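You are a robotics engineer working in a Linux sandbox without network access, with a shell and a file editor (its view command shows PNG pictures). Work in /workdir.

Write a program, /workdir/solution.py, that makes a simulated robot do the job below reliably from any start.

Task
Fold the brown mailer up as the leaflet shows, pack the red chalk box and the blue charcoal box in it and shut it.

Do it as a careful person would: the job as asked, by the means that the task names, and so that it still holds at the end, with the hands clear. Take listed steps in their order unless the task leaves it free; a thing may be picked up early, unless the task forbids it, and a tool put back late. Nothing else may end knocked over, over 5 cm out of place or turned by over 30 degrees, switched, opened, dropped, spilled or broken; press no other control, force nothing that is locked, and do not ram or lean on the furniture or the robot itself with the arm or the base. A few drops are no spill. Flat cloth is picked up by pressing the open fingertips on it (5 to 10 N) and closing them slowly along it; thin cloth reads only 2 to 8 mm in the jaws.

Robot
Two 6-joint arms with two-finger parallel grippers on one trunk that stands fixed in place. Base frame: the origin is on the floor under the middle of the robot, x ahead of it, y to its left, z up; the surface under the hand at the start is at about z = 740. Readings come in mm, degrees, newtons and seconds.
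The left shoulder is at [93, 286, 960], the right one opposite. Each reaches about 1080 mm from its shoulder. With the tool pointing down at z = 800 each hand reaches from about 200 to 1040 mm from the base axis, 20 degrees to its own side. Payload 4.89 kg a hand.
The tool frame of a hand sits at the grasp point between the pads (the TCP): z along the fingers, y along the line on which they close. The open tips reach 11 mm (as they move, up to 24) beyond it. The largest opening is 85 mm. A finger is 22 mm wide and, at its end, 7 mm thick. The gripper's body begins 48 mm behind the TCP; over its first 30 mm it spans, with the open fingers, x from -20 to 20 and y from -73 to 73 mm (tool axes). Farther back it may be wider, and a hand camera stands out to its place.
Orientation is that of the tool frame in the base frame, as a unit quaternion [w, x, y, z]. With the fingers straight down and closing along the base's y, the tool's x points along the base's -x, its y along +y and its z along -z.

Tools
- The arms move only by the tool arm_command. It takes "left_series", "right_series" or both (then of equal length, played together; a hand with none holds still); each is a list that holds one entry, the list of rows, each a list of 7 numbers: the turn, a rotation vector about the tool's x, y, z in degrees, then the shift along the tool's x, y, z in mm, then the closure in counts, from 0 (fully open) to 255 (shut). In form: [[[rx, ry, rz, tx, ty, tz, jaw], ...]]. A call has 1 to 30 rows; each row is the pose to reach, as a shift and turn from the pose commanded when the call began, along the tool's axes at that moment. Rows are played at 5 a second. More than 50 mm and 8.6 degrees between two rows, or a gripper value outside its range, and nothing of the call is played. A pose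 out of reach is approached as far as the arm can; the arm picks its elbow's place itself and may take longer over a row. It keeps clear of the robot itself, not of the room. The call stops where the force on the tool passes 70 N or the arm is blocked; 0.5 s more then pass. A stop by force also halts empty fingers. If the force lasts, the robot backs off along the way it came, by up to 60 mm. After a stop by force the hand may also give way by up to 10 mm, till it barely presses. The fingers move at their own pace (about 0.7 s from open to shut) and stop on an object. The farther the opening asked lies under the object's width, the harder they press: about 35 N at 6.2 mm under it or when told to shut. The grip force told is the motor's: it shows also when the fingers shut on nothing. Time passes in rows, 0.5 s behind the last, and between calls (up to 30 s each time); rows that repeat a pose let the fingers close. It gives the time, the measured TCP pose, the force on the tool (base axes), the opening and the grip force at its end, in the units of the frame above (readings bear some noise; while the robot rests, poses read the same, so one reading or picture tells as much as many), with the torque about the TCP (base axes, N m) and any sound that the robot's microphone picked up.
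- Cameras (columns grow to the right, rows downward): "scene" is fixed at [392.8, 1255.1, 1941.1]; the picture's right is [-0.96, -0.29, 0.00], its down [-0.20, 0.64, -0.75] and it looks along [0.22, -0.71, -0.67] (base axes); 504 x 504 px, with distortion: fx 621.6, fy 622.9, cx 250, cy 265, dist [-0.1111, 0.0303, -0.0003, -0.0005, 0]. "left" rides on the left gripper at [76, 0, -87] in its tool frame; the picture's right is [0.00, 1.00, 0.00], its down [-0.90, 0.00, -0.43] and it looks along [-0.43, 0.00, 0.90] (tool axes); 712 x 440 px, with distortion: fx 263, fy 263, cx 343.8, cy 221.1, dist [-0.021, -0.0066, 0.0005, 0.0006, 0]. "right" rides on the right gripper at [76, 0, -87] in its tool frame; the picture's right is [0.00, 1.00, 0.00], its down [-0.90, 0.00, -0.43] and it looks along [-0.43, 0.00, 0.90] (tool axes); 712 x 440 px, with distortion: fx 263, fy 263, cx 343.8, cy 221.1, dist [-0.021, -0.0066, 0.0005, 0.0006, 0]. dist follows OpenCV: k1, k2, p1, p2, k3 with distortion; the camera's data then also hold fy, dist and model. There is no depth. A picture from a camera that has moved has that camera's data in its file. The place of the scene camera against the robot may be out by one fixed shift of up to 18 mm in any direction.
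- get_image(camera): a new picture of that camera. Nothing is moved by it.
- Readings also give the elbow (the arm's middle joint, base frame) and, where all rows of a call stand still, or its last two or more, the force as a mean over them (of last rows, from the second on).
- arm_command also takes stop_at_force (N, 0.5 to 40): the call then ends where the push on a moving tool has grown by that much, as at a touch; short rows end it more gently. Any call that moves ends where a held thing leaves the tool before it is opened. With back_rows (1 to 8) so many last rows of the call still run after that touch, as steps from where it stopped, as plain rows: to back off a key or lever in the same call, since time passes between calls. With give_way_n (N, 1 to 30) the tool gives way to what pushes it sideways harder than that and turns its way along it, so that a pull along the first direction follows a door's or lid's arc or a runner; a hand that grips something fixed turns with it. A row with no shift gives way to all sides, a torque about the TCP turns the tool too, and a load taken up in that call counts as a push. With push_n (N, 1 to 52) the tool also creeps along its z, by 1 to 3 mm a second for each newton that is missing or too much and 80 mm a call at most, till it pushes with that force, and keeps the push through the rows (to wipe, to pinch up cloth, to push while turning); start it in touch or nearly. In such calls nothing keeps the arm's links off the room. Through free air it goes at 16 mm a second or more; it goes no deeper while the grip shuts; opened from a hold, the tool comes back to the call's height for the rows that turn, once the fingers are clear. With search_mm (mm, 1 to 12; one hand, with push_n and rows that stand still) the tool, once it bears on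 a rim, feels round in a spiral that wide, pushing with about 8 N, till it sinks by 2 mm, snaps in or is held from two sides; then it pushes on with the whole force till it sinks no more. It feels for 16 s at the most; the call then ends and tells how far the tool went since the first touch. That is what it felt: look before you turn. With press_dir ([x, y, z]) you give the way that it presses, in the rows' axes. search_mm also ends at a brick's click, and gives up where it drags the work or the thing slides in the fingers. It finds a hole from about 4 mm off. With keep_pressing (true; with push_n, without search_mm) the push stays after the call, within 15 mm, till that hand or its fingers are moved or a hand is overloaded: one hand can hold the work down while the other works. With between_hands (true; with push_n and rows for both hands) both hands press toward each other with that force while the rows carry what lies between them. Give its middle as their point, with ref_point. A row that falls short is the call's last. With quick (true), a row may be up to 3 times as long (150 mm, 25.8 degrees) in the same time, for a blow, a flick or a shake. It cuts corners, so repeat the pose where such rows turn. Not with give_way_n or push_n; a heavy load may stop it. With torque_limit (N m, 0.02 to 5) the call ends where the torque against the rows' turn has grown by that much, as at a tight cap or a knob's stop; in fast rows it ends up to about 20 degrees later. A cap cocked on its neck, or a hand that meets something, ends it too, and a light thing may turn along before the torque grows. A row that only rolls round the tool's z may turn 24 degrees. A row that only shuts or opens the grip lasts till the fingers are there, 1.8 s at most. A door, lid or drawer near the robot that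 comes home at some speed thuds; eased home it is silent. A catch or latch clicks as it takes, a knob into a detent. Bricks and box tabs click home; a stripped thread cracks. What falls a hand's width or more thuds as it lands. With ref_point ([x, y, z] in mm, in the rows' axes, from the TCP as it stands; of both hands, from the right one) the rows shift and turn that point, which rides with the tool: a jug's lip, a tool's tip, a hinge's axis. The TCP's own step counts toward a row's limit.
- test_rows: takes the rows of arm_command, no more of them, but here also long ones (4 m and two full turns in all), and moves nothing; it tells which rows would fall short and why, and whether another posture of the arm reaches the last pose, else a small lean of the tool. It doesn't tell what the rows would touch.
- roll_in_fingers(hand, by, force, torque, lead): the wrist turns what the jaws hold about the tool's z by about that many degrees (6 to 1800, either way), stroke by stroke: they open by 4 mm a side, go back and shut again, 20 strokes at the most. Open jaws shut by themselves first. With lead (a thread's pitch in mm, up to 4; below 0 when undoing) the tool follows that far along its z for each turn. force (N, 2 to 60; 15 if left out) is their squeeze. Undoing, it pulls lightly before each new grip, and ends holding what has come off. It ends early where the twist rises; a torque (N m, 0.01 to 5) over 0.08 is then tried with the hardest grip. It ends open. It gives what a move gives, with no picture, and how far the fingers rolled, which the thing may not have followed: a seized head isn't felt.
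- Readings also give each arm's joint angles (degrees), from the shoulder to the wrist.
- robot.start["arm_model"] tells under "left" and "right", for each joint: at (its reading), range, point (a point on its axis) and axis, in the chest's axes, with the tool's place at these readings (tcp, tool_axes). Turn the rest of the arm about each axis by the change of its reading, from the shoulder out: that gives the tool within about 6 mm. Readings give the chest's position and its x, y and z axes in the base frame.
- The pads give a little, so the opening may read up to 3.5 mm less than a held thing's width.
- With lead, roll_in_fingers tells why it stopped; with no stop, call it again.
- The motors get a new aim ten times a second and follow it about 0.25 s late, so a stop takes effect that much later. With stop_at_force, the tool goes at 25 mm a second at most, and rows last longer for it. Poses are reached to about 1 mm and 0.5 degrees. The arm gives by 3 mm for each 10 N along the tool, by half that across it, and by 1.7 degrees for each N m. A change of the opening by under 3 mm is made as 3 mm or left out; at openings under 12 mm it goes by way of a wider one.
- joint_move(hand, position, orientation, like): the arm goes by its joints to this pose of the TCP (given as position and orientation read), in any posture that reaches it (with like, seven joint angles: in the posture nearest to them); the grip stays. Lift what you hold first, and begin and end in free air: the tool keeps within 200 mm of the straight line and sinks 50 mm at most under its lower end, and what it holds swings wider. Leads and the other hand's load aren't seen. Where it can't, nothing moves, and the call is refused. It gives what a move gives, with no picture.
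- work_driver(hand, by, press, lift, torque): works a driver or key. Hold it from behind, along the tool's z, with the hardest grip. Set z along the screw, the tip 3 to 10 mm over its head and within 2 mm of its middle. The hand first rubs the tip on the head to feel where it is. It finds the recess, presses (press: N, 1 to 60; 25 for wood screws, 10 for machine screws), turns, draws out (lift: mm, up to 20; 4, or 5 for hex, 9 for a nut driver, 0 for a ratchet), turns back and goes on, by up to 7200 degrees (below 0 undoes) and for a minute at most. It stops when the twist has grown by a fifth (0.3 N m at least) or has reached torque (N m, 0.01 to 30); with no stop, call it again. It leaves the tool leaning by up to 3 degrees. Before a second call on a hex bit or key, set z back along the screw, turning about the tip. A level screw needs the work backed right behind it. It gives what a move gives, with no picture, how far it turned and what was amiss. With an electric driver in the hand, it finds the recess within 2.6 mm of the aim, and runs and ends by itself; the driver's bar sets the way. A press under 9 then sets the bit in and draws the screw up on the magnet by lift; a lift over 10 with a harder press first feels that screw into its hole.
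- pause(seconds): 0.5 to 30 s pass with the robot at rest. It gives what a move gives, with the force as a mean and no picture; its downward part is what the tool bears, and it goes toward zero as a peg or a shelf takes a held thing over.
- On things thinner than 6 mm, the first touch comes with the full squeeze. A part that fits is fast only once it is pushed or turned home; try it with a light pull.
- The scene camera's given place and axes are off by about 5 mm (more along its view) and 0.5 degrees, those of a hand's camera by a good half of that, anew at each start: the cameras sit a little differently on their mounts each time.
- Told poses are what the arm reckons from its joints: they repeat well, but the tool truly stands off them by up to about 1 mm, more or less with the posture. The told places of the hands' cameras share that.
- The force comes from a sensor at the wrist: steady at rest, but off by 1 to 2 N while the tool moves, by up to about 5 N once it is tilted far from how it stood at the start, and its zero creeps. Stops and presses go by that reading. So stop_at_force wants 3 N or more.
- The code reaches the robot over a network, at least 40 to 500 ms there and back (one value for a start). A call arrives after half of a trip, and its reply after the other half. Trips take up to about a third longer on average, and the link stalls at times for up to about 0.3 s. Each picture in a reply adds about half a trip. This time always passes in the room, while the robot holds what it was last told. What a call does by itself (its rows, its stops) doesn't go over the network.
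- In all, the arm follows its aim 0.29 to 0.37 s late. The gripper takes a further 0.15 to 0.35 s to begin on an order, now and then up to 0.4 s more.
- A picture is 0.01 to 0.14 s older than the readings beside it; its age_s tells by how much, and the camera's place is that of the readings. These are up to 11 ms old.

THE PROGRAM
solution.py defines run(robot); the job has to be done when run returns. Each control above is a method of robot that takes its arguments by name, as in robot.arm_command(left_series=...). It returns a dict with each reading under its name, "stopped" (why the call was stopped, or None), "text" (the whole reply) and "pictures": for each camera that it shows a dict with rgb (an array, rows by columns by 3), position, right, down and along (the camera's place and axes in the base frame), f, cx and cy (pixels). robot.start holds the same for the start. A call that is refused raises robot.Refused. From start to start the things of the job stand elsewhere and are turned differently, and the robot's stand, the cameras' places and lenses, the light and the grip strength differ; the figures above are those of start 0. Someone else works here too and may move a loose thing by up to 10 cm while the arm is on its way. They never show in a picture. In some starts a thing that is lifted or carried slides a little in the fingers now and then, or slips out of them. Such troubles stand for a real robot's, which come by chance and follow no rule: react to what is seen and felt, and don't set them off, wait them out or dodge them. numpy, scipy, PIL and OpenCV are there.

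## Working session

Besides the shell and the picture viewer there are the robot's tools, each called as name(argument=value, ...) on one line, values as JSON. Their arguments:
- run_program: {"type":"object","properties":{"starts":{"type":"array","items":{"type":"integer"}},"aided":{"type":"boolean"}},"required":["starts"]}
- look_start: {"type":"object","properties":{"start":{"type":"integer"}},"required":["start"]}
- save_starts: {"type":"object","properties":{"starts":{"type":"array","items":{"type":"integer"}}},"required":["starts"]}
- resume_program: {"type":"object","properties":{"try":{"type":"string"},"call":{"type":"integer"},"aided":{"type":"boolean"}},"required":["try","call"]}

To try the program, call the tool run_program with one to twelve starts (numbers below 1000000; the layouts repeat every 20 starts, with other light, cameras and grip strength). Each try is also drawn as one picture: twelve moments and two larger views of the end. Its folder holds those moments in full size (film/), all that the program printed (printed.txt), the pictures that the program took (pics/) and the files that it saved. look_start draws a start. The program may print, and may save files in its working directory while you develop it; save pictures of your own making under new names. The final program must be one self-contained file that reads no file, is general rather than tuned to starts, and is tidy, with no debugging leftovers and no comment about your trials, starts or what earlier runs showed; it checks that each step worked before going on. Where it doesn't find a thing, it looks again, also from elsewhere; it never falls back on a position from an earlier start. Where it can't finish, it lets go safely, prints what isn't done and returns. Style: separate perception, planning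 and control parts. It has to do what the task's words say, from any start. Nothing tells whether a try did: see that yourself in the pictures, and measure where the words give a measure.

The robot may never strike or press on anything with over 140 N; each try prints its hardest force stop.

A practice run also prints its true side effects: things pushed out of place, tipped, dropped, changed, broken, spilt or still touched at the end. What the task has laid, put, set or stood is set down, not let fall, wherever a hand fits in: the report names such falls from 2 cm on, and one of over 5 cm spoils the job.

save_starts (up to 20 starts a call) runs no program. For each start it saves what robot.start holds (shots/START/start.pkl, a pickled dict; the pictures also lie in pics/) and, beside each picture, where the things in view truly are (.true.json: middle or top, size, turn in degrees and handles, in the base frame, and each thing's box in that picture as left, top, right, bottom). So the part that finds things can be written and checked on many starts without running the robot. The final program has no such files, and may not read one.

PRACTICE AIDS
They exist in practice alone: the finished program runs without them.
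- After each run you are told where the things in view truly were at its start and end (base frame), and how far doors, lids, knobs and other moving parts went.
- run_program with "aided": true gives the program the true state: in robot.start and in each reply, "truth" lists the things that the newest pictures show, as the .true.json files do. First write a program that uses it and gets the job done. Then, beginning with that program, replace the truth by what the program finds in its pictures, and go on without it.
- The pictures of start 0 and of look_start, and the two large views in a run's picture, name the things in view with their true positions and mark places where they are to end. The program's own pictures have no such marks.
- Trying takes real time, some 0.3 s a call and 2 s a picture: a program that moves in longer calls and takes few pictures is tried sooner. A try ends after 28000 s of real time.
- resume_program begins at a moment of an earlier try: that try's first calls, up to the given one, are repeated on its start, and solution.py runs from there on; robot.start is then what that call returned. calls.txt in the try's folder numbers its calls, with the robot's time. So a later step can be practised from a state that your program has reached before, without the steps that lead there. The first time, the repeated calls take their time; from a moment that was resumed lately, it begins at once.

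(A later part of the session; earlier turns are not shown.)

View /workdir/tmp/sc.png

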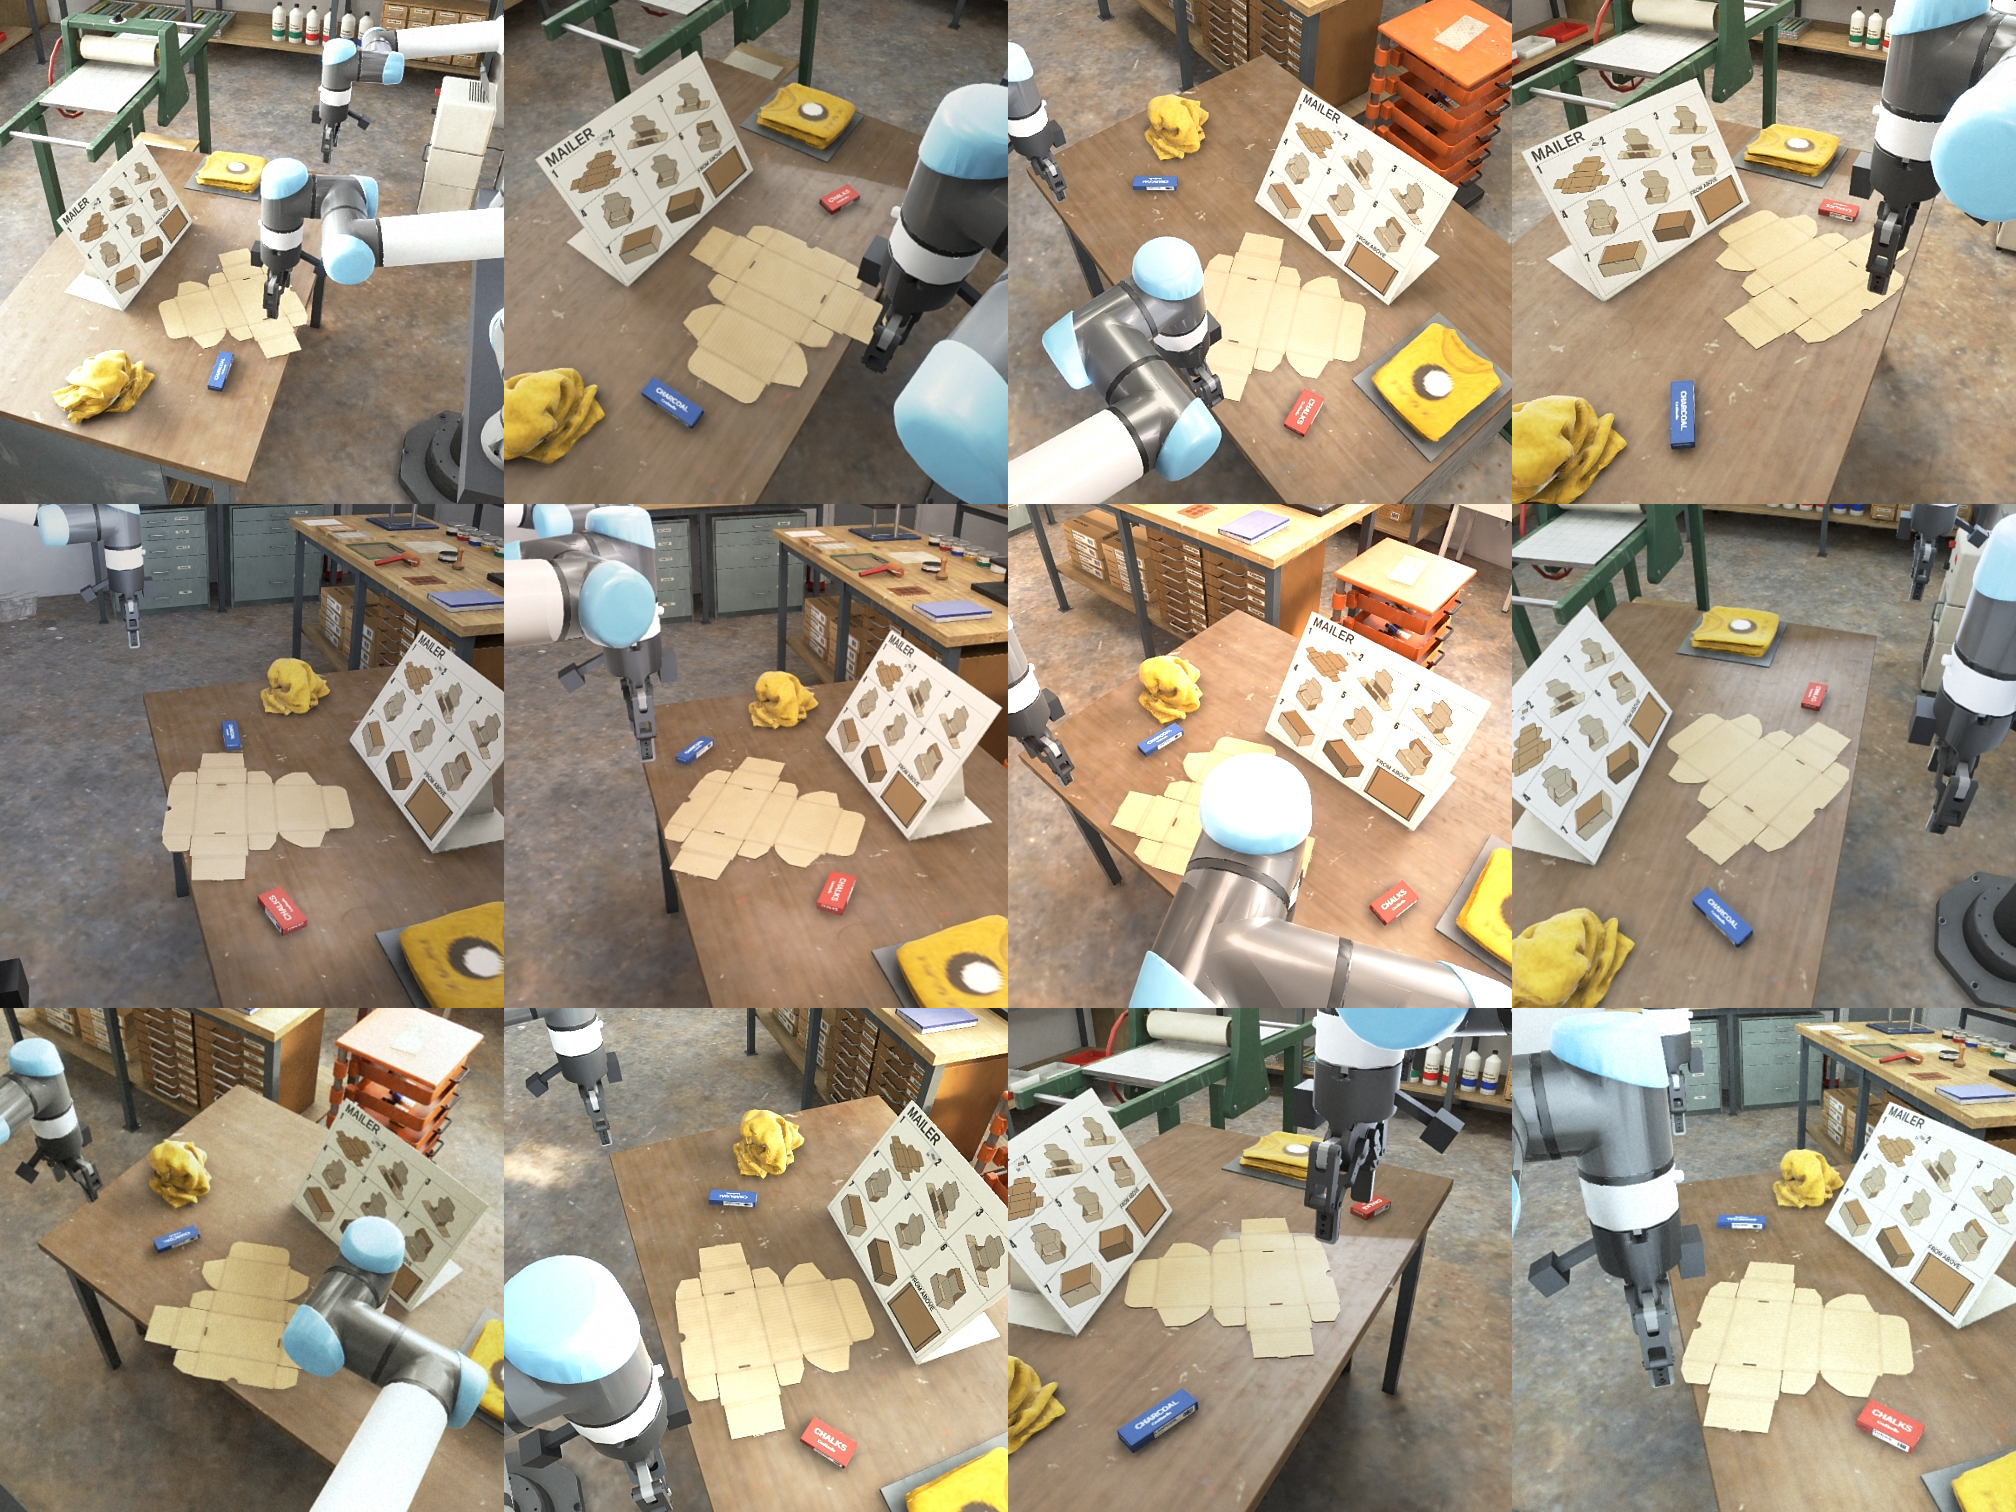

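View /workdir/tmp/sc2.png

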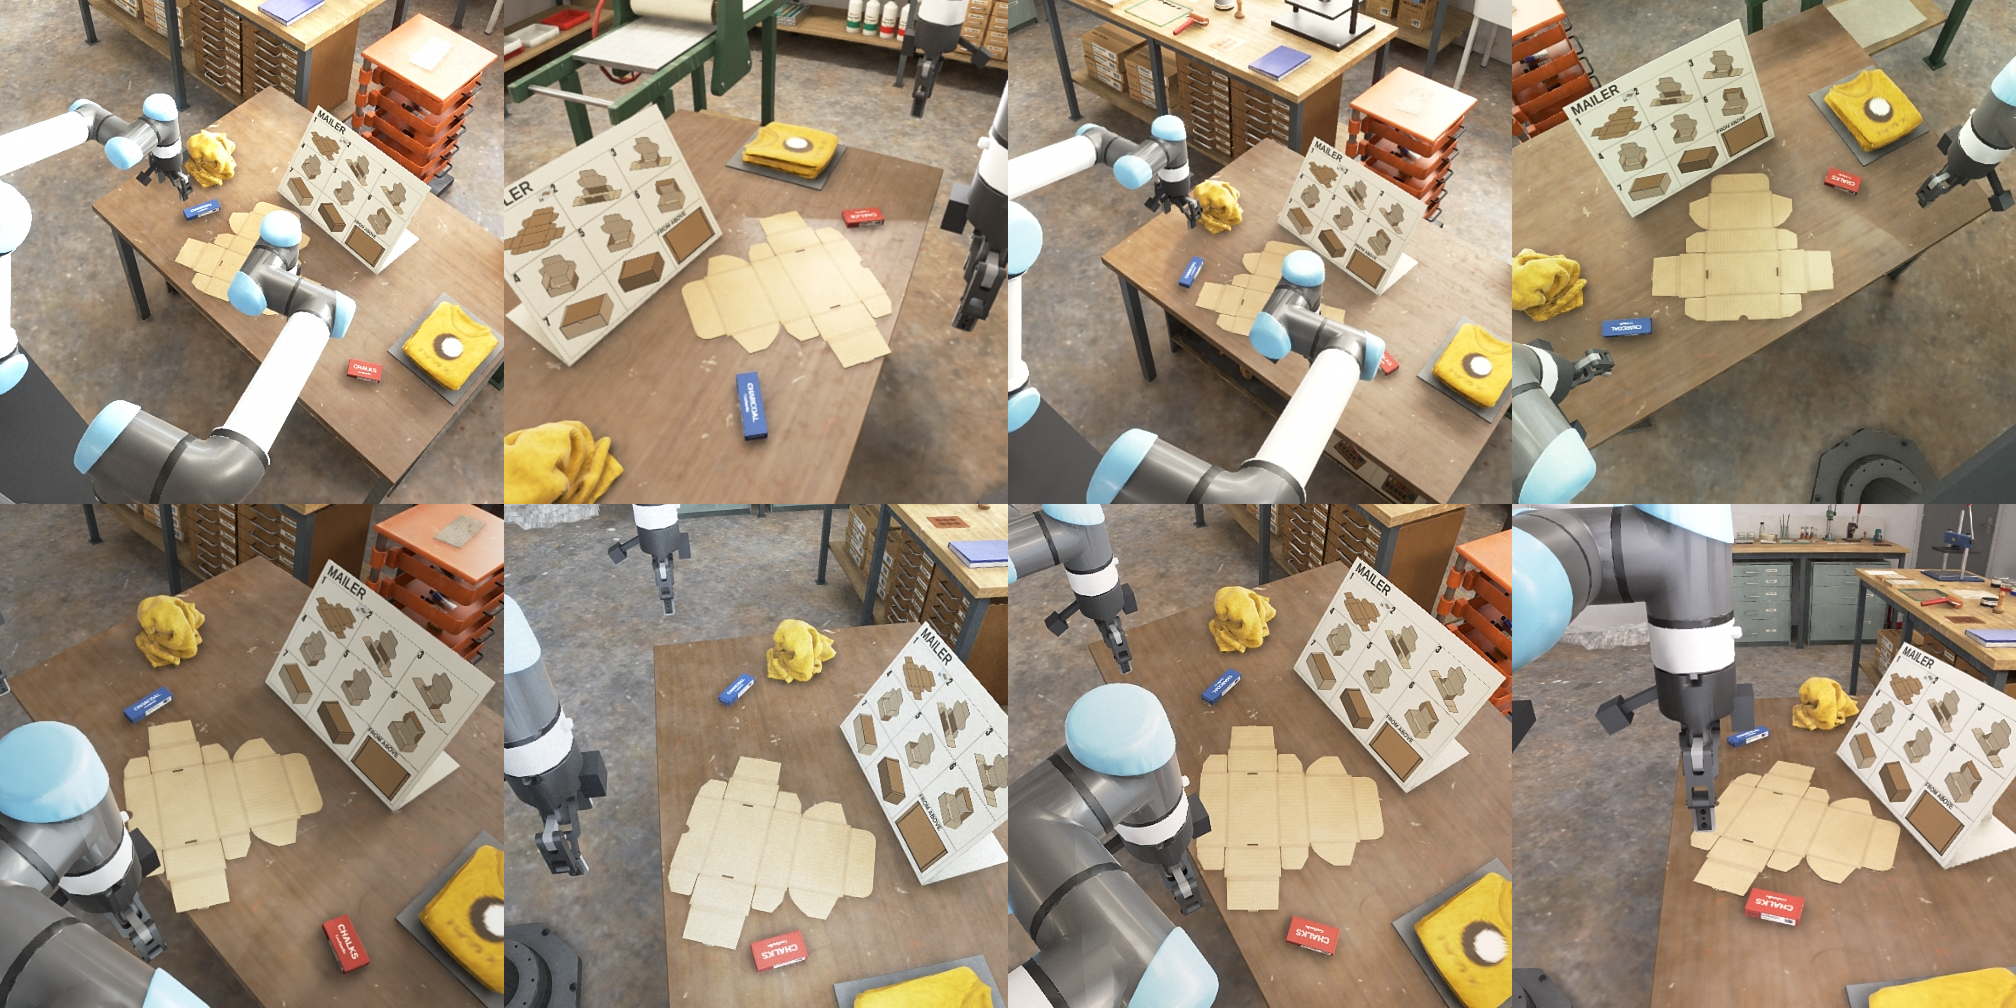

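```bash
cd /workdir; python3 -c "
import pickle,numpy as np,json
from collections import defaultdict
P=defaultdict(list)
for i in range(20):
    t={}
    for c in ['scene','left','right']:
        for x in json.load(open(f'shots/{i}/pics/000_{c}.true.json'))['things']: t[x['name']]=x
    m=t['brown mailer']; a=np.radians(m['yaw']); R=np.array([[np.cos(a),-np.sin(a),0],[np.sin(a),np.cos(a),0],[0,0,1]]); c=np.array(m['centre'])
    for n,x in t.items():
        if n.startswith('brown mailer '):
            if 'top' in x: P[n].append(R.T@(np.array(x['top'])-c)); continue
            v=list(R.T@(np.array(x['centre'])-c))+list(R.T@(np.array(x['pivot'])-c))+list(R.T@np.array(x['axis']))+(list(R.T@(np.array(x['handles'][0])-c)) if 'handles' in x else [0,0,0])+x['shut_open']
            P[n].append(v)
np.set_printoptions(precision=1,suppress=True,linewidth=200)
for n,v in P.items(): print(n,len(v),np.mean(v,0),np.std(v,0).max().round(2))
"
```

```text
brown mailer inside 20 [-0.1  4.1  2. ] 0.4
brown mailer right front ear 18 [107.4 -79.    0.   84.6 -81.2   0.   -0.   -1.    0.  124.3 -75.2   0.   90.    0. ] 0.66
brown mailer left inner wall 18 [-181.4    0.1    0.  -153.1    0.1    0.     0.     1.     0.  -202.3    0.1    0.    90.     0. ] 1.1
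brown mailer left wall top 18 [-149.9    0.     0.  -146.3    0.     0.     0.     1.     0.     0.     0.     0.    90.     0. ] 0.85
brown mailer front wall 20 [ -0.1 -80.3   0.   -0.1 -51.4   0.   -1.    0.    0.    0.    0.    0.   90.    0. ] 0.59
brown mailer left back ear 15 [-107.4   79.1    0.   -84.9   81.4    0.     0.     1.     0.  -124.5   75.3    0.    90.     0. ] 0.77
brown mailer left outer wall 18 [-117.5    0.     0.   -88.3    0.     0.     0.     1.     0.     0.     0.     0.    90.     0. ] 0.71
brown mailer right wall top 17 [149.8   0.1   0.  146.3   0.1   0.   -0.   -1.    0.    0.    0.    0.   90.    0. ] 0.91
brown mailer right inner wall 17 [181.3  -0.1   0.  153.1   0.1   0.   -0.   -1.    0.  202.1   0.1   0.   90.    0. ] 1.14
brown mailer right outer wall 16 [117.4   0.1   0.   88.1  -0.1   0.    0.   -1.    0.    0.    0.    0.   90.    0. ] 0.72
brown mailer left lid wing 7 [ -98.   160.     0.   -76.7  158.     0.     0.     1.     0.  -117.9  170.3    0.    90.     0. ] 1.07
brown mailer left front ear 20 [-107.7  -79.     0.   -85.1  -81.     0.     0.     1.     0.  -124.6  -75.1    0.    90.     0. ] 0.7
brown mailer tuck flap 2 [  1.  234.2   0.    1.  209.    0.    1.   -0.    0.    0.7 252.2   0.   90.    0. ] 0.34
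brown mailer lid 3 [  0.7 159.5   0.    0.6 109.5   0.    1.   -0.    0.    0.    0.    0.   90.    0. ] 0.78
brown mailer back wall 6 [ 0.3 80.5  0.   0.  51.6  0.   1.  -0.   0.   0.   0.   0.  90.   0. ] 0.7
brown mailer right back ear 13 [107.4  79.2   0.   85.1  81.3   0.   -0.   -1.    0.  124.6  75.3   0.   90.    0. ] 0.75
brown mailer right lid wing 8 [ 98.  159.8   0.   77.  158.    0.    0.   -1.    0.  118.1 169.9   0.   90.    0. ] 1.39
```

```bash
cd /workdir; cat > solution.py <<'EOF'
import numpy as np, os, sys
from scipy.spatial.transform import Rotation as Rot

def R_of(q): return Rot.from_quat([q[1],q[2],q[3],q[0]]).as_matrix()
def q_of(R):
    x,y,z,w=Rot.from_matrix(R).as_quat(); return [float(w),float(x),float(y),float(z)]
DOWN=np.diag([-1.,1,-1])
def rz(a): return Rot.from_euler('z',a,degrees=True).as_matrix()
def ry(a): return Rot.from_euler('y',a,degrees=True).as_matrix()
def rx(a): return Rot.from_euler('x',a,degrees=True).as_matrix()

def run(robot):
    print(os.getcwd(), os.listdir('.'), sys.path, os.path.exists('/workdir/shots'))
    print([a for a in dir(robot) if not a.startswith('_')])
    st={h:[np.array(robot.start[h+'_position']),R_of(robot.start[h+'_orientation'])] for h in ('left','right')}
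    def go(h,p,R,jaw=0):
        p0,R0=st[h]; p=np.array(p,float)
        rv=Rot.from_matrix(R0.T@R).as_rotvec(degrees=True); d=R0.T@(p-p0)
        n=int(max(1,np.ceil(np.linalg.norm(d)/40),np.ceil(np.linalg.norm(rv)/8)))
        rows=[list(rv*k/n)+list(d*k/n)+[jaw] for k in range(1,n+1)]
        r=robot.arm_command(**{h+'_series':[[[float(v) for v in row] for row in rows]]})
        st[h]=[p,R]
        print(r['text'], list(r['pictures']), list(r))
        return r
    go('left',[600,450,1100],DOWN)
    go('right',[850,40,1000],ry(-40)@DOWN)
    r=robot.get_image(camera='right'); print(r['text'])
    go('right',[960,40,930],ry(-35)@DOWN)
    robot.get_image(camera='right')
    go('right',[960,140,930],ry(-35)@DOWN)
    robot.get_image(camera='right')
    go('right',[960,-60,930],ry(-35)@DOWN)
    robot.get_image(camera='right')
    go('right',[800,25,1000],ry(25)@DOWN)
    robot.get_image(camera='right')
    go('right',[800,25,900],ry(25)@DOWN)
    robot.get_image(camera='right')
    go('right',[750,25,830],ry(25)@DOWN)
    robot.get_image(camera='right')
    go('right',[900,25,830],ry(25)@DOWN)
    robot.get_image(camera='right')
    robot.get_image(camera='scene')
    robot.get_image(camera='left')
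EOF
```

```text
(no output)
```

run_program(starts=[9], aided=true)

```text
start 9: the program ran to its end; ended at 20 s after 19 calls; force stops 0; side effects: none; picture: runs/002_start9/film.png
truly, at the start (base frame, mm): brown mailer middle [739.0, 25.0, 741.0], turned -99.0 degrees; red chalk box middle [809.0, -238.0, 748.0], turned -54.0 degrees; brown mailer inside top [743.0, 24.0, 743.0], turned -99.0 degrees; blue charcoal box middle [843.0, 353.0, 748.0], turned 155.0 degrees; brown mailer right inner wall middle [710.0, -154.0, 741.0], turned to -0.0 degrees (shut 90.0, open 0.0); brown mailer right front ear middle [644.0, -69.0, 741.0], turned to -0.0 degrees (shut 90.0, open 0.0); brown mailer right wall top middle [715.0, -123.0, 741.0], turned to -0.0 degrees (shut 90.0, open 0.0); brown mailer left front ear middle [677.0, 143.0, 741.0], turned to -0.0 degrees (shut 90.0, open 0.0); brown mailer left inner wall middle [767.0, 204.0, 741.0], turned to -0.0 degrees (shut 90.0, open 0.0); brown mailer right outer wall middle [720.0, -91.0, 741.0], turned to -0.0 degrees (shut 90.0, open 0.0); brown mailer left wall top middle [762.0, 173.0, 741.0], turned to -0.0 degrees (shut 90.0, open 0.0); brown mailer left outer wall middle [757.0, 141.0, 741.0], turned to -0.0 degrees (shut 90.0, open 0.0); brown mailer right back ear middle [800.0, -94.0, 741.0], turned to 0.0 degrees (shut 90.0, open 0.0); brown mailer front wall middle [659.0, 37.0, 741.0], turned to 0.0 degrees (shut 90.0, open 0.0); brown mailer left back ear middle [833.0, 118.0, 741.0], turned to 0.0 degrees (shut 90.0, open 0.0)
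truly, at the end (base frame, mm): brown mailer middle [739.0, 25.0, 741.0], turned -99.0 degrees; red chalk box middle [809.0, -238.0, 748.0], turned -54.0 degrees; brown mailer inside top [743.0, 24.0, 743.0], turned -99.0 degrees; blue charcoal box middle [843.0, 353.0, 748.0], turned 155.0 degrees; brown mailer right lid wing middle [881.0, -97.0, 741.0], turned to 0.0 degrees (shut 90.0, open 0.0); brown mailer lid middle [896.0, 0.0, 741.0], turned to -0.0 degrees (shut 90.0, open 0.0); brown mailer right back ear middle [800.0, -94.0, 741.0], turned to 0.0 degrees (shut 90.0, open 0.0); brown mailer tuck flap middle [970.0, -12.0, 741.0], turned to -0.0 degrees (shut 90.0, open 0.0); brown mailer back wall middle [818.0, 12.0, 741.0], turned to -0.0 degrees (shut 90.0, open 0.0); brown mailer right outer wall middle [720.0, -91.0, 741.0], turned to -0.0 degrees (shut 90.0, open 0.0); brown mailer left lid wing middle [912.0, 97.0, 741.0], turned to 0.0 degrees (shut 90.0, open 0.0); brown mailer right wall top middle [715.0, -123.0, 741.0], turned to -0.0 degrees (shut 90.0, open 0.0); brown mailer right inner wall middle [710.0, -154.0, 741.0], turned to -0.0 degrees (shut 90.0, open 0.0); brown mailer left back ear middle [833.0, 118.0, 741.0], turned to 0.0 degrees (shut 90.0, open 0.0); brown mailer right front ear middle [644.0, -69.0, 741.0], turned to -0.0 degrees (shut 90.0, open 0.0); mailer leaflet middle [1129.0, 40.0, 873.0], turned -92.0 degrees
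truly, parts that move: brown mailer right inner wall turns from 90 (shut) to 0 (open) degrees: -0 at the start, -0 to -0 on the way, -0 at the end; brown mailer right front ear turns from 90 (shut) to 0 (open) degrees: -0 at the start, -0 to -0 on the way, -0 at the end; brown mailer right wall top turns from 90 (shut) to 0 (open) degrees: -0 at the start, -0 to -0 on the way, -0 at the end; brown mailer left front ear turns from 90 (shut) to 0 (open) degrees: -0 at the start, -0 to -0 on the way, -0 at the end; brown mailer left inner wall turns from 90 (shut) to 0 (open) degrees: -0 at the start, -0 to -0 on the way, -0 at the end; brown mailer right outer wall turns from 90 (shut) to 0 (open) degrees: -0 at the start, -0 to -0 on the way, -0 at the end; brown mailer left wall top turns from 90 (shut) to 0 (open) degrees: -0 at the start, -0 to -0 on the way, -0 at the end; brown mailer left outer wall turns from 90 (shut) to 0 (open) degrees: -0 at the start, -0 to -0 on the way, -0 at the end
 -0.001, 1.0, -0.002]
left_ft_force: [0.2, -0.1, -0.2]
left_torque: [0.01, 0.05, 0.01]
left_width: 85.2
left_gripper_force: 0.2
left_joint angles: [-17.6, 4.6, 0.0, 91.5, 96.1, 89.9, -17.5]
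left_elbow: [94.2, 424.1, 1384.1]
right_position: [855.4, -73.8, 799.7]
right_orientation: [-0.052, 0.001, 0.999, 0.001]
right_ft_force: [0.2, -0.3, 0.6]
right_torque: [0.05, 0.01, 0.0]
right_width: 85.2
right_gripper_force: 0.1
right_joint angles: [14.2, 68.4, 0.0, 31.3, 93.9, 88.4, 14.2]
right_elbow: [441.0, -316.1, 1117.2]
right joints allow a turn about the tool's z of: [160.0, -190.0]
chest position: [-0.0, -0.1, 959.9]
chest axes: [[1.0, 0.0, 0.0001], [0.0, 1.0, 0.0], [-0.0001, 0.0, 1.0]] [] ['stopped', 'text', 'time', 'left_position', 'left_orientation', 'left_ft_force', 'left_torque', 'left_width', 'left_gripper_force', 'left_joint angles', 'left_elbow', 'right_position', 'right_orientation', 'right_ft_force', 'right_torque', 'right_width', 'right_gripper_force', 'right_joint angles', 'right_elbow', "right joints allow a turn about the tool's z of", 'chest position', 'chest axes', 'truth', 'pictures']
time: 18.4
left_position: [599.7, 450.4, 1099.7]
left_orientation: [0.0, -0.001, 1.0, -0.002]
left_ft_force: [0.1, -0.1, 0.1]
left_torque: [0.01, 0.03, -0.01]
left_width: 85.2
left_gripper_force: 0.1
left_joint angles: [-17.6, 4.6, 0.0, 91.5, 96.1, 89.9, -17.5]
left_elbow: [94.2, 424.1, 1384.1]
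right_position: [889.4, -74.3, 811.9]
right_orientation: [-0.049, 0.001, 0.999, 0.004]
right_ft_force: [0.4, 0.0, -0.4]
right_torque: [0.01, 0.05, 0.0]
right_width: 85.2
right_gripper_force: 0.0
right_joint angles: [13.6, 81.3, 0.0, 3.1, 79.1, 88.2, 13.6]
right_elbow: [467.0, -315.1, 1024.1]
right hand out of reach, approached as far as the arm can: row 2 (row 2: joint 3 at its end (1 is at the shoulder); short by 39.0 mm and 0.0 degrees)
right joints allow a turn about the tool's z of: [160.0, -180.0]
chest position: [0.1, -0.1, 959.9]
chest axes: [[1.0, 0.0, 0.0], [0.0, 1.0, 0.0], [0.0, 0.0, 1.0]] [] ['stopped', 'text', 'time', 'left_position', 'left_orientation', 'left_ft_force', 'left_torque', 'left_width', 'left_gripper_force', 'left_joint angles', 'left_elbow', 'right_position', 'right_orientation', 'right_ft_force', 'right_torque', 'right_width', 'right_gripper_force', 'right_joint angles', 'right_elbow', 'right hand out of reach, approached as far as the arm can', "right joints allow a turn about the tool's z of", 'chest position', 'chest axes', 'truth', 'pictures']
```

```bash
cd /workdir; ls -R runs | head -80; head -c 5000 runs/002_start9/printed.txt; cat runs/002_start9/calls.txt; grep -n "reach\|stopp" runs/002_start9/printed.txt | cut -c1-300
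```

```text
runs:
002_start9

runs/002_start9:
calls.txt
film
film.png
pics
printed.txt
solution.py

runs/002_start9/film:
00_0s.png
01_0s.png
02_7s.png
03_7s.png
04_13s.png
05_13s.png
06_18s.png
07_18s.png
08_19s.png
09_19s.png
10_20s.png
11_20s.png

runs/002_start9/pics:
000_left.json
000_left.png
000_right.json
000_right.png
000_scene.json
000_scene.png
003_right.json
003_right.png
006_right.json
006_right.png
008_right.json
008_right.png
010_right.json
010_right.png
013_right.json
013_right.png
015_right.json
015_right.png
017_right.json
017_right.png
020_right.json
020_right.png
021_scene.json
021_scene.png
022_left.json
022_left.png
['Refused', 'start']
time: 1.7
left_position: [599.4, 450.1, 1099.7]
left_orientation: [0.0, -0.001, 1.0, -0.003]
left_ft_force: [-0.6, -0.3, -0.3]
left_torque: [0.07, -0.08, -0.02]
left_width: 85.2
left_gripper_force: 0.1
left_joint angles: [-17.6, 4.5, 0.0, 91.6, 96.1, 89.7, -17.5]
left_elbow: [93.9, 424.0, 1383.9]
right_position: [552.6, -242.9, 1027.4]
right_orientation: [0.0, 0.0, 1.0, 0.0]
right_ft_force: [0.0, 0.3, 0.0]
right_torque: [-0.04, -0.01, 0.0]
right_width: 85.2
right_gripper_force: 0.0
right_joint angles: [4.9, 4.2, 0.0, 102.8, 107.0, 90.0, 4.9]
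right_elbow: [90.0, -410.1, 1384.0]
left joints allow a turn about the tool's z of: [150.0, -190.0]
chest position: [0.1, 0.0, 959.9]
chest axes: [[1.0, 0.0001, 0.0], [-0.0001, 1.0, -0.0001], [0.0, 0.0001, 1.0]] [] ['stopped', 'text', 'time', 'left_position', 'left_orientation', 'left_ft_force', 'left_torque', 'left_width', 'left_gripper_force', 'left_joint angles', 'left_elbow', 'right_position', 'right_orientation', 'right_ft_force', 'right_torque', 'right_width', 'right_gripper_force', 'right_joint angles', 'right_elbow', "left joints allow a turn about the tool's z of", 'chest position', 'chest axes', 'truth', 'pictures']
time: 4.7
left_position: [599.6, 450.2, 1099.7]
left_orientation: [0.0, -0.001, 1.0, -0.001]
left_ft_force: [-0.1, -0.1, 0.2]
left_torque: [0.03, -0.01, -0.01]
left_width: 85.2
left_gripper_force: 0.1
left_joint angles: [-17.6, 4.6, 0.0, 91.6, 96.1, 89.9, -17.4]
left_elbow: [93.9, 424.0, 1383.9]
right_position: [849.9, 39.8, 999.0]
right_orientation: [0.34, 0.001, 0.94, -0.003]
right_ft_force: [0.6, 0.6, -1.8]
right_torque: [-0.12, -0.02, -0.1]
right_width: 85.2
right_gripper_force: 0.0
right_joint angles: [26.2, 48.5, 0.0, 58.7, 143.8, 106.8, 20.8]
right_elbow: [343.1, -272.9, 1240.9]
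right joints allow a turn about the tool's z of: [150.0, -190.0]
chest position: [0.1, 0.0, 959.9]
chest axes: [[1.0, 0.0001, 0.0], [-0.0001, 1.0, -0.0001], [0.0, 0.0001, 1.0]] [] ['stopped', 'text', 'time', 'left_position', 'left_orientation', 'left_ft_force', 'left_torque', 'left_width', 'left_gripper_force', 'left_joint angles', 'left_elbow', 'right_position', 'right_orientation', 'right_ft_force', 'right_torque', 'right_width', 'right_gripper_force', 'right_joint angles', 'right_elbow', "right joints allow a turn about the tool's z of", 'chest position', 'chest axes', 'truth', 'pictures']
taken
time: 6.7
left_position: [599.7, 450.0, 1099.7]
left_orientation: [0.0, -0.001, 1.0, -0.001]
left_ft_force: [0.0, -0.4, 0.3]
left_torque: [0.07, 0.0, 0.0]
left_width: 85.2
left_gripper_force: 0.0
left_joint angles: [-17.6, 4.6, 0.0, 91.6, 96.1, 89.9, -17.4]
left_elbow: [93.9, 424.0, 1383.9]
right_position: [959.5, 39.7, 929.8]
right_orientation: [0.3, 0.001, 0.954, 0.0]
right_ft_force: [0.6, 1.1, -1.3]
right_torque: [-0.16, 0.03, -0.14]
right_width: 85.2
right_gripper_force: 0.1
right_joint angles: [22.5, 71.7, 0.0, 21.2, 125.6, 102.7, 18.8]
right_elbow: [430.1, -259.1, 1093.8]
right joints allow a turn about the tool's z of: [150.0, -190.0]
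chest position: [0.2, -0.1, 959.9]
chest axes: [[1.0, 0.0, -0.0001], [0.0, 1.0, 0.0], [0.0001, 0.0, 1.0]] [] ['stopped', 'text', 'time', 'left_position', 'left_orientation', 'left_ft_force', 'left_torque', 'left_width', 'left_gripper_force', 'left_joint angles', 'left_elbow', 'right_position', 'right_orientation', 'right_ft_force', 'right_torque', 'right_width', 'right_gripper_force', 'right_joint angles', 'right_elbow', "right joints allow a turn about the tool's z of", 'chest position', 'chest axes', 'truth', 'pictures']
time: 8.2
left_position: [599.6, 450.3, 1099.6]
left_orientation: [0.0, -0.001, 1.0, -0.001]
left_ft_force: [0.0, 0.2, 0.0]
left_torque: [-0.03, 0.02, 0.02]
left_width: 85.2
left_gripper_force: 0.1
left_joint angles: [-17.6, 4.6, 0.0, 91.6, 96.1, 89.9, -17.4]
left_elbow: [93.9, 424.0, 1383.9]
right_position: [959.1, 68.2, 929.5]
right_orientation: [0.301, 0.0, 0.954, 0.0]
right_ft_force: [0.5, 1.0, -1.8]
right_torque: [-0.14, 0.0, -0.12]
right_width: 85.2
right_gripper_force: 0.0
right_joint angles: [24.2, 81.4, 0.0, 1.3, 115.2, 103.6, 20.2]
right_elbow: [439.9, -241.0, 1023.9]
right hand out of reach, approached as far as the arm can: row 1 (row 1: joint 3 at its end (1 is at the shoulder); short by 5.0 mm and 0.0 degrees)
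right joints allow a turn about the tool's z of: [150.0, -190.0]
chest position: [0.1, 0.1, 959.9]
chest axes: [[1.0, 0.0, -0.0001], [0.0, 1.0, -0.0002], [0.0001, 0.0002, 1.0]] [] ['stopped', 'text', 'time', 'left_pos1 1.7 s arm_command
2 4.7 s arm_command
3 4.9 s get_image
4 6.7 s arm_command
5 7.0 s get_image
6 8.2 s arm_command
7 8.4 s get_image
8 10.5 s arm_command
9 10.6 s get_image
10 12.9 s arm_command
11 13.1 s get_image
12 14.9 s arm_command
13 15.1 s get_image
14 16.7 s arm_command
15 16.9 s get_image
16 18.4 s arm_command
17 18.7 s get_image
18 19.1 s get_image
19 19.4 s get_image
22:chest axes: [[1.0, 0.0001, 0.0], [-0.0001, 1.0, -0.0001], [0.0, 0.0001, 1.0]] [] ['stopped', 'text', 'time', 'left_position', 'left_orientation', 'left_ft_force', 'left_torque', 'left_width', 'left_gripper_force', 'left_joint angles', 'left_elbow', 'right_position', 'right_orientation', 'right_ft
42:chest axes: [[1.0, 0.0001, 0.0], [-0.0001, 1.0, -0.0001], [0.0, 0.0001, 1.0]] [] ['stopped', 'text', 'time', 'left_position', 'left_orientation', 'left_ft_force', 'left_torque', 'left_width', 'left_gripper_force', 'left_joint angles', 'left_elbow', 'right_position', 'right_orientation', 'right_ft
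63:chest axes: [[1.0, 0.0, -0.0001], [0.0, 1.0, 0.0], [0.0001, 0.0, 1.0]] [] ['stopped', 'text', 'time', 'left_position', 'left_orientation', 'left_ft_force', 'left_torque', 'left_width', 'left_gripper_force', 'left_joint angles', 'left_elbow', 'right_position', 'right_orientation', 'right_ft_force'
81:right hand out of reach, approached as far as the arm can: row 1 (row 1: joint 3 at its end (1 is at the shoulder); short by 5.0 mm and 0.0 degrees)
84:chest axes: [[1.0, 0.0, -0.0001], [0.0, 1.0, -0.0002], [0.0001, 0.0002, 1.0]] [] ['stopped', 'text', 'time', 'left_position', 'left_orientation', 'left_ft_force', 'left_torque', 'left_width', 'left_gripper_force', 'left_joint angles', 'left_elbow', 'right_position', 'right_orientation', 'right_ft
104:chest axes: [[1.0, -0.0002, 0.0001], [0.0002, 1.0, 0.0001], [-0.0001, -0.0001, 1.0]] [] ['stopped', 'text', 'time', 'left_position', 'left_orientation', 'left_ft_force', 'left_torque', 'left_width', 'left_gripper_force', 'left_joint angles', 'left_elbow', 'right_position', 'right_orientation', '
122:right hand out of reach, approached as far as the arm can: row 6 (row 6: joint 3 at its end (1 is at the shoulder); short by 11.0 mm and 4.0 degrees)
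125:chest axes: [[1.0, 0.0, -0.0001], [0.0, 1.0, 0.0], [0.0001, 0.0, 1.0]] [] ['stopped', 'text', 'time', 'left_position', 'left_orientation', 'left_ft_force', 'left_torque', 'left_width', 'left_gripper_force', 'left_joint angles', 'left_elbow', 'right_position', 'right_orientation', 'right_ft_force
145:chest axes: [[1.0, 0.0, 0.0], [0.0, 1.0, 0.0], [0.0, 0.0, 1.0]] [] ['stopped', 'text', 'time', 'left_position', 'left_orientation', 'left_ft_force', 'left_torque', 'left_width', 'left_gripper_force', 'left_joint angles', 'left_elbow', 'right_position', 'right_orientation', 'right_ft_force', 'rig
165:chest axes: [[1.0, 0.0, 0.0001], [0.0, 1.0, 0.0], [-0.0001, 0.0, 1.0]] [] ['stopped', 'text', 'time', 'left_position', 'left_orientation', 'left_ft_force', 'left_torque', 'left_width', 'left_gripper_force', 'left_joint angles', 'left_elbow', 'right_position', 'right_orientation', 'right_ft_force
183:right hand out of reach, approached as far as the arm can: row 2 (row 2: joint 3 at its end (1 is at the shoulder); short by 39.0 mm and 0.0 degrees)
186:chest axes: [[1.0, 0.0, 0.0], [0.0, 1.0, 0.0], [0.0, 0.0, 1.0]] [] ['stopped', 'text', 'time', 'left_position', 'left_orientation', 'left_ft_force', 'left_torque', 'left_width', 'left_gripper_force', 'left_joint angles', 'left_elbow', 'right_position', 'right_orientation', 'right_ft_force', 'rig
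```

View /workdir/runs/002_start9/film.png

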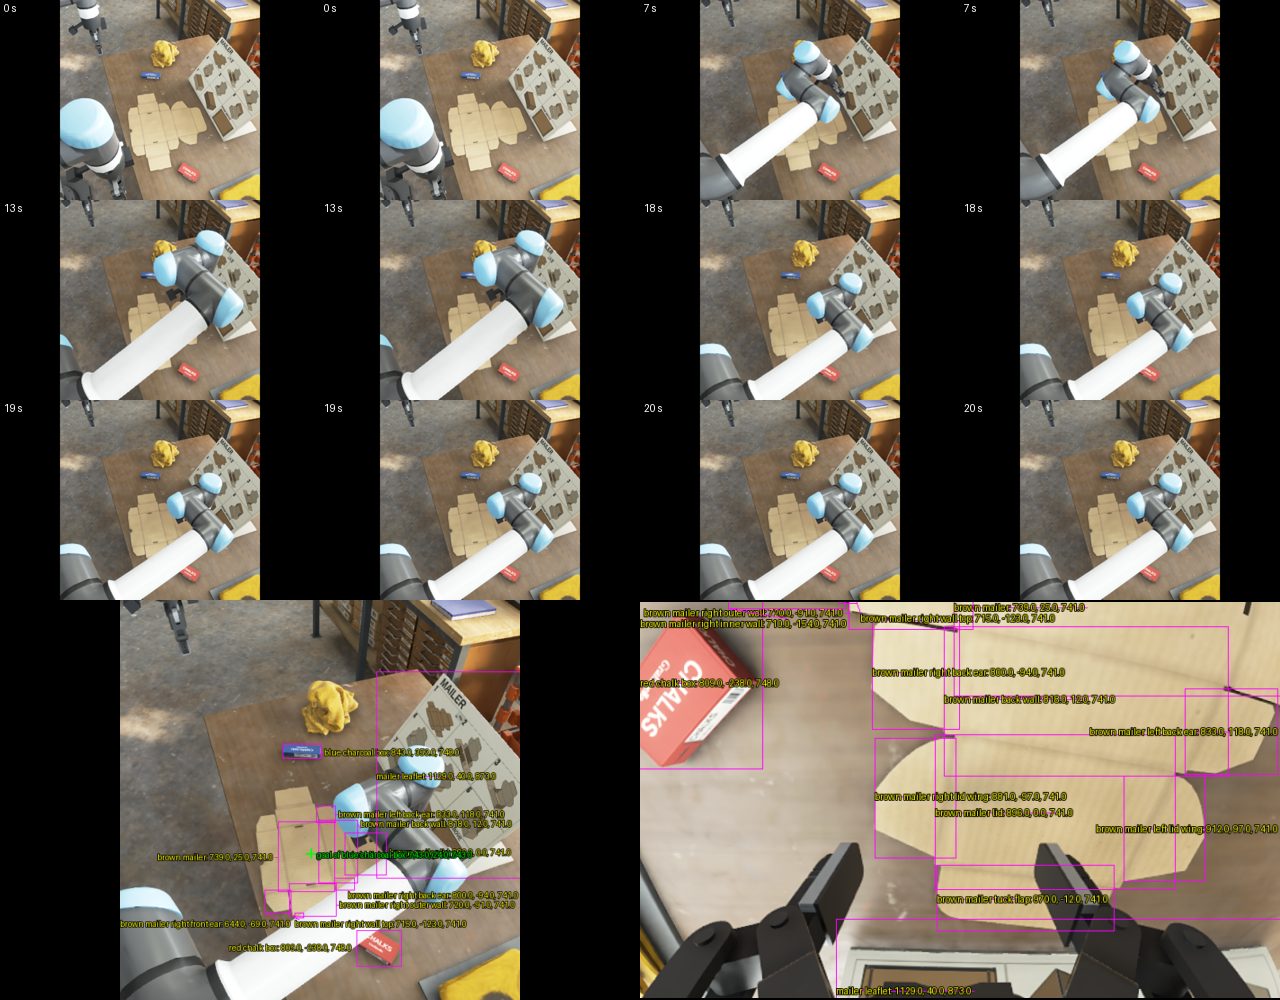

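```bash
cd /workdir; python3 -c "
from PIL import Image
ims=[Image.open(f'runs/002_start9/pics/{n}_right.png').rotate(180) for n in ['003','006','008','010']]
W=Image.new('RGB',(712*2,880))
for i,m in enumerate(ims): W.paste(m,((i%2)*712,(i//2)*440))
W.save('tmp/a.png')
ims=[Image.open(f'runs/002_start9/pics/{n}_right.png').rotate(180) for n in ['013','015','017','020']]
for i,m in enumerate(ims): W.paste(m,((i%2)*712,(i//2)*440))
W.save('tmp/b.png')
"
```

```text
(no output)
```

View /workdir/tmp/a.png

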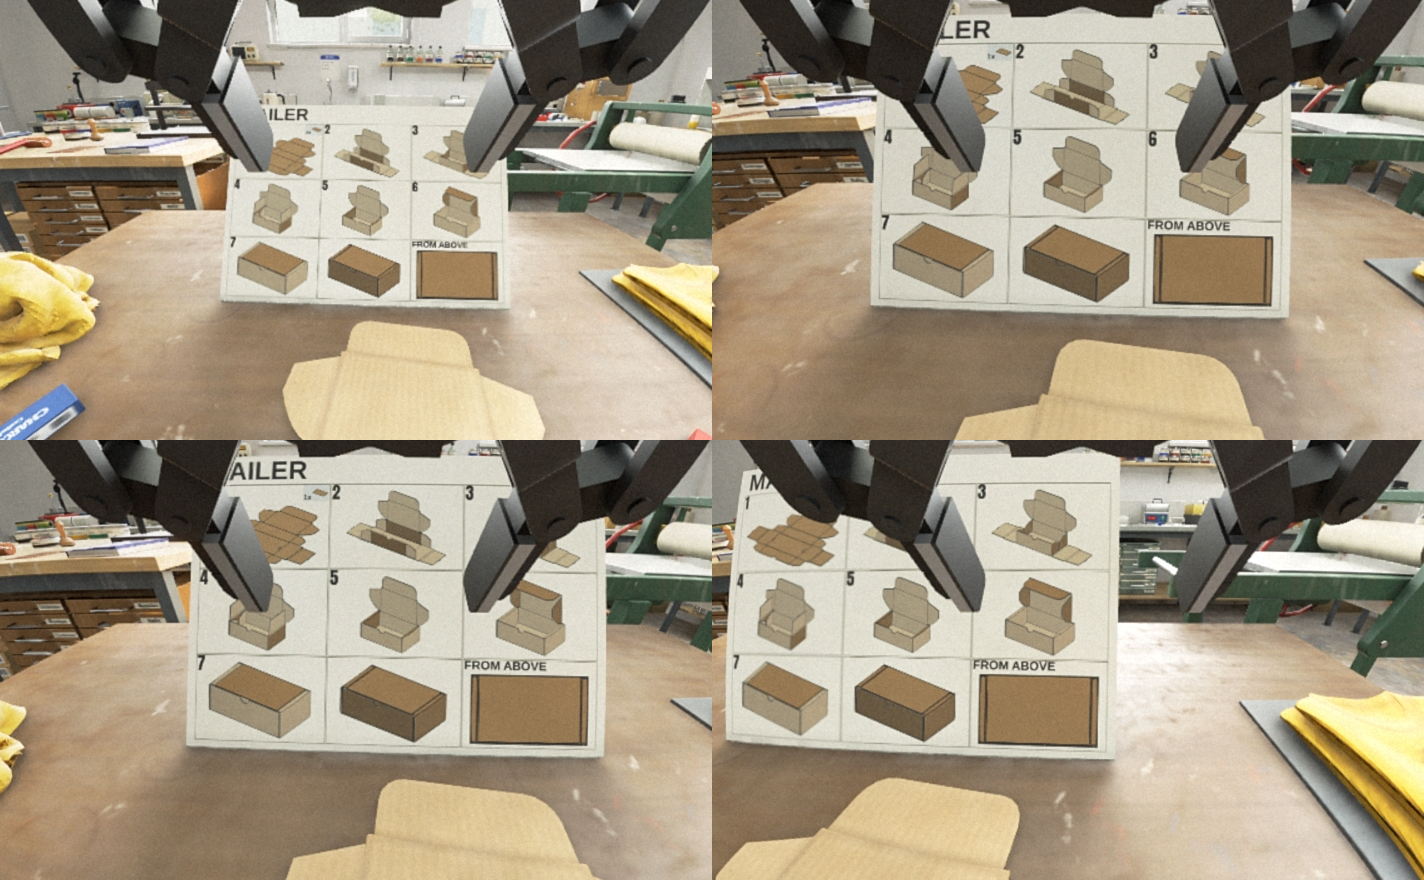

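View /workdir/tmp/b.png

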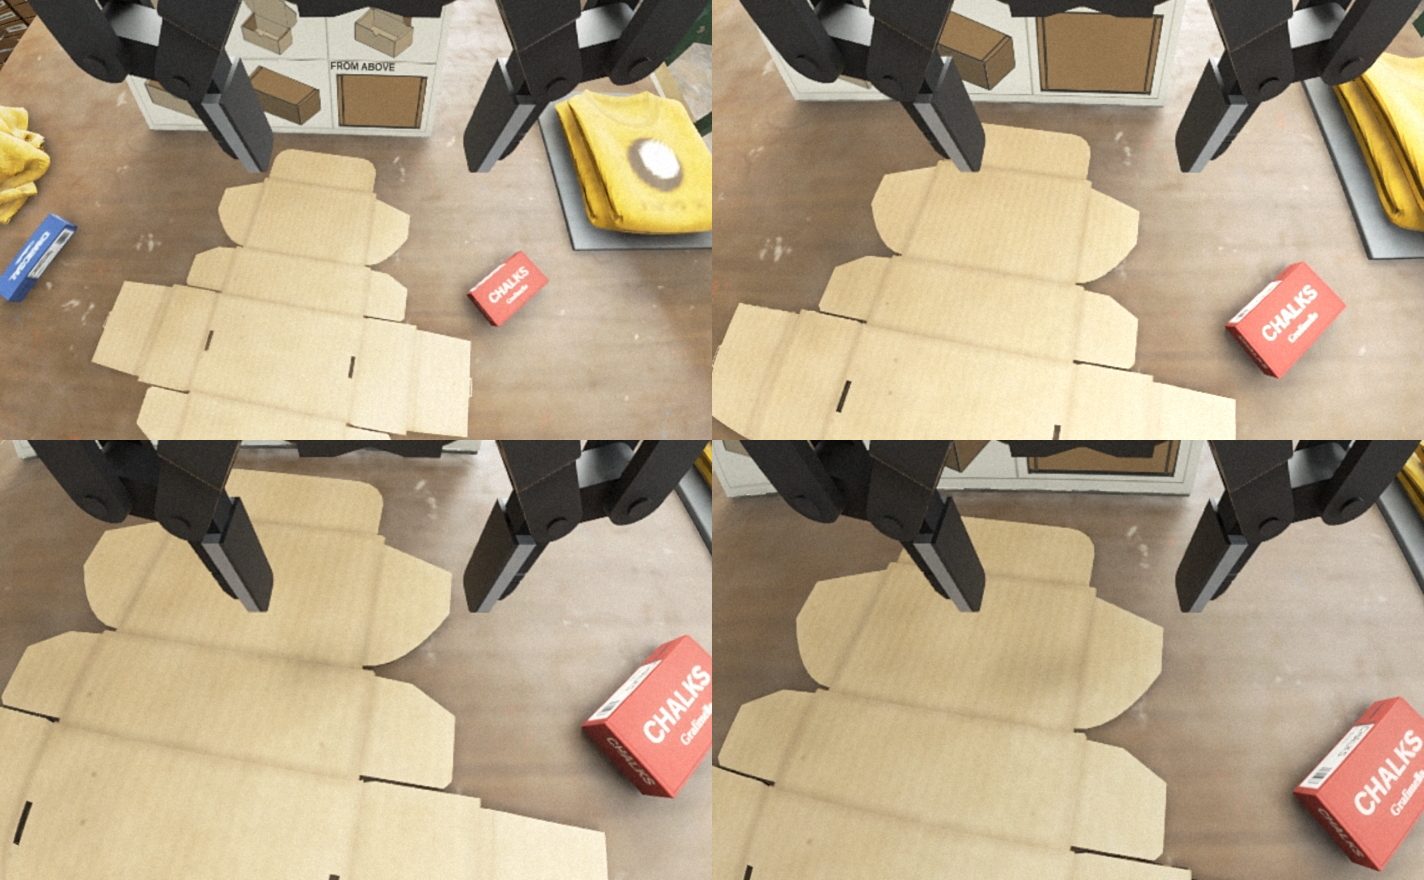

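```bash
cd /workdir; cat > tmp/ortho.py <<'EOF'
import json,numpy as np,cv2
from PIL import Image
def load(p):
    c=json.load(open(p+'.json')); c['rgb']=np.array(Image.open(p+'.png').convert('RGB')); return c
def proj(c,P):
    d=P-np.array(c['position']); x=d@np.array(c['right']); y=d@np.array(c['down']); z=d@np.array(c['along'])
    x=x/z;y=y/z;k1,k2,p1,p2,k3=c['dist'];r=x*x+y*y;g=1+k1*r+k2*r*r+k3*r**3
    u=x*g+2*p1*x*y+p2*(r+2*x*x); v=y*g+p1*(r+2*y*y)+2*p2*x*y
    return np.stack([c['f']*u+c['cx'],c['fy']*v+c['cy']],-1)
def ortho(c,cen,yaw,xr,yr,z,s=3):
    xs=np.arange(xr[0],xr[1],1/s); ys=np.arange(yr[1],yr[0],-1/s)
    X,Y=np.meshgrid(xs,ys); a=np.radians(yaw)
    P=np.stack([cen[0]+X*np.cos(a)-Y*np.sin(a),cen[1]+X*np.sin(a)+Y*np.cos(a),X*0+z],-1)
    uv=proj(c,P).astype(np.float32)
    return cv2.remap(c['rgb'],uv[...,0],uv[...,1],cv2.INTER_CUBIC)
EOF
python3 -c "
import sys; sys.path.insert(0,'tmp')
from ortho import *
a=Image.open('runs/002_start9/pics/008_right.png').rotate(180).crop((180,20,620,330)).resize((1320,930),Image.LANCZOS)
b=Image.open('runs/002_start9/pics/010_right.png').rotate(180).crop((0,20,440,330)).resize((1320,930),Image.LANCZOS)
W=Image.new('RGB',(1320,1860)); W.paste(a,(0,0)); W.paste(b,(0,930)); W.save('tmp/a.png')
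"
```

```text
(no output)
```

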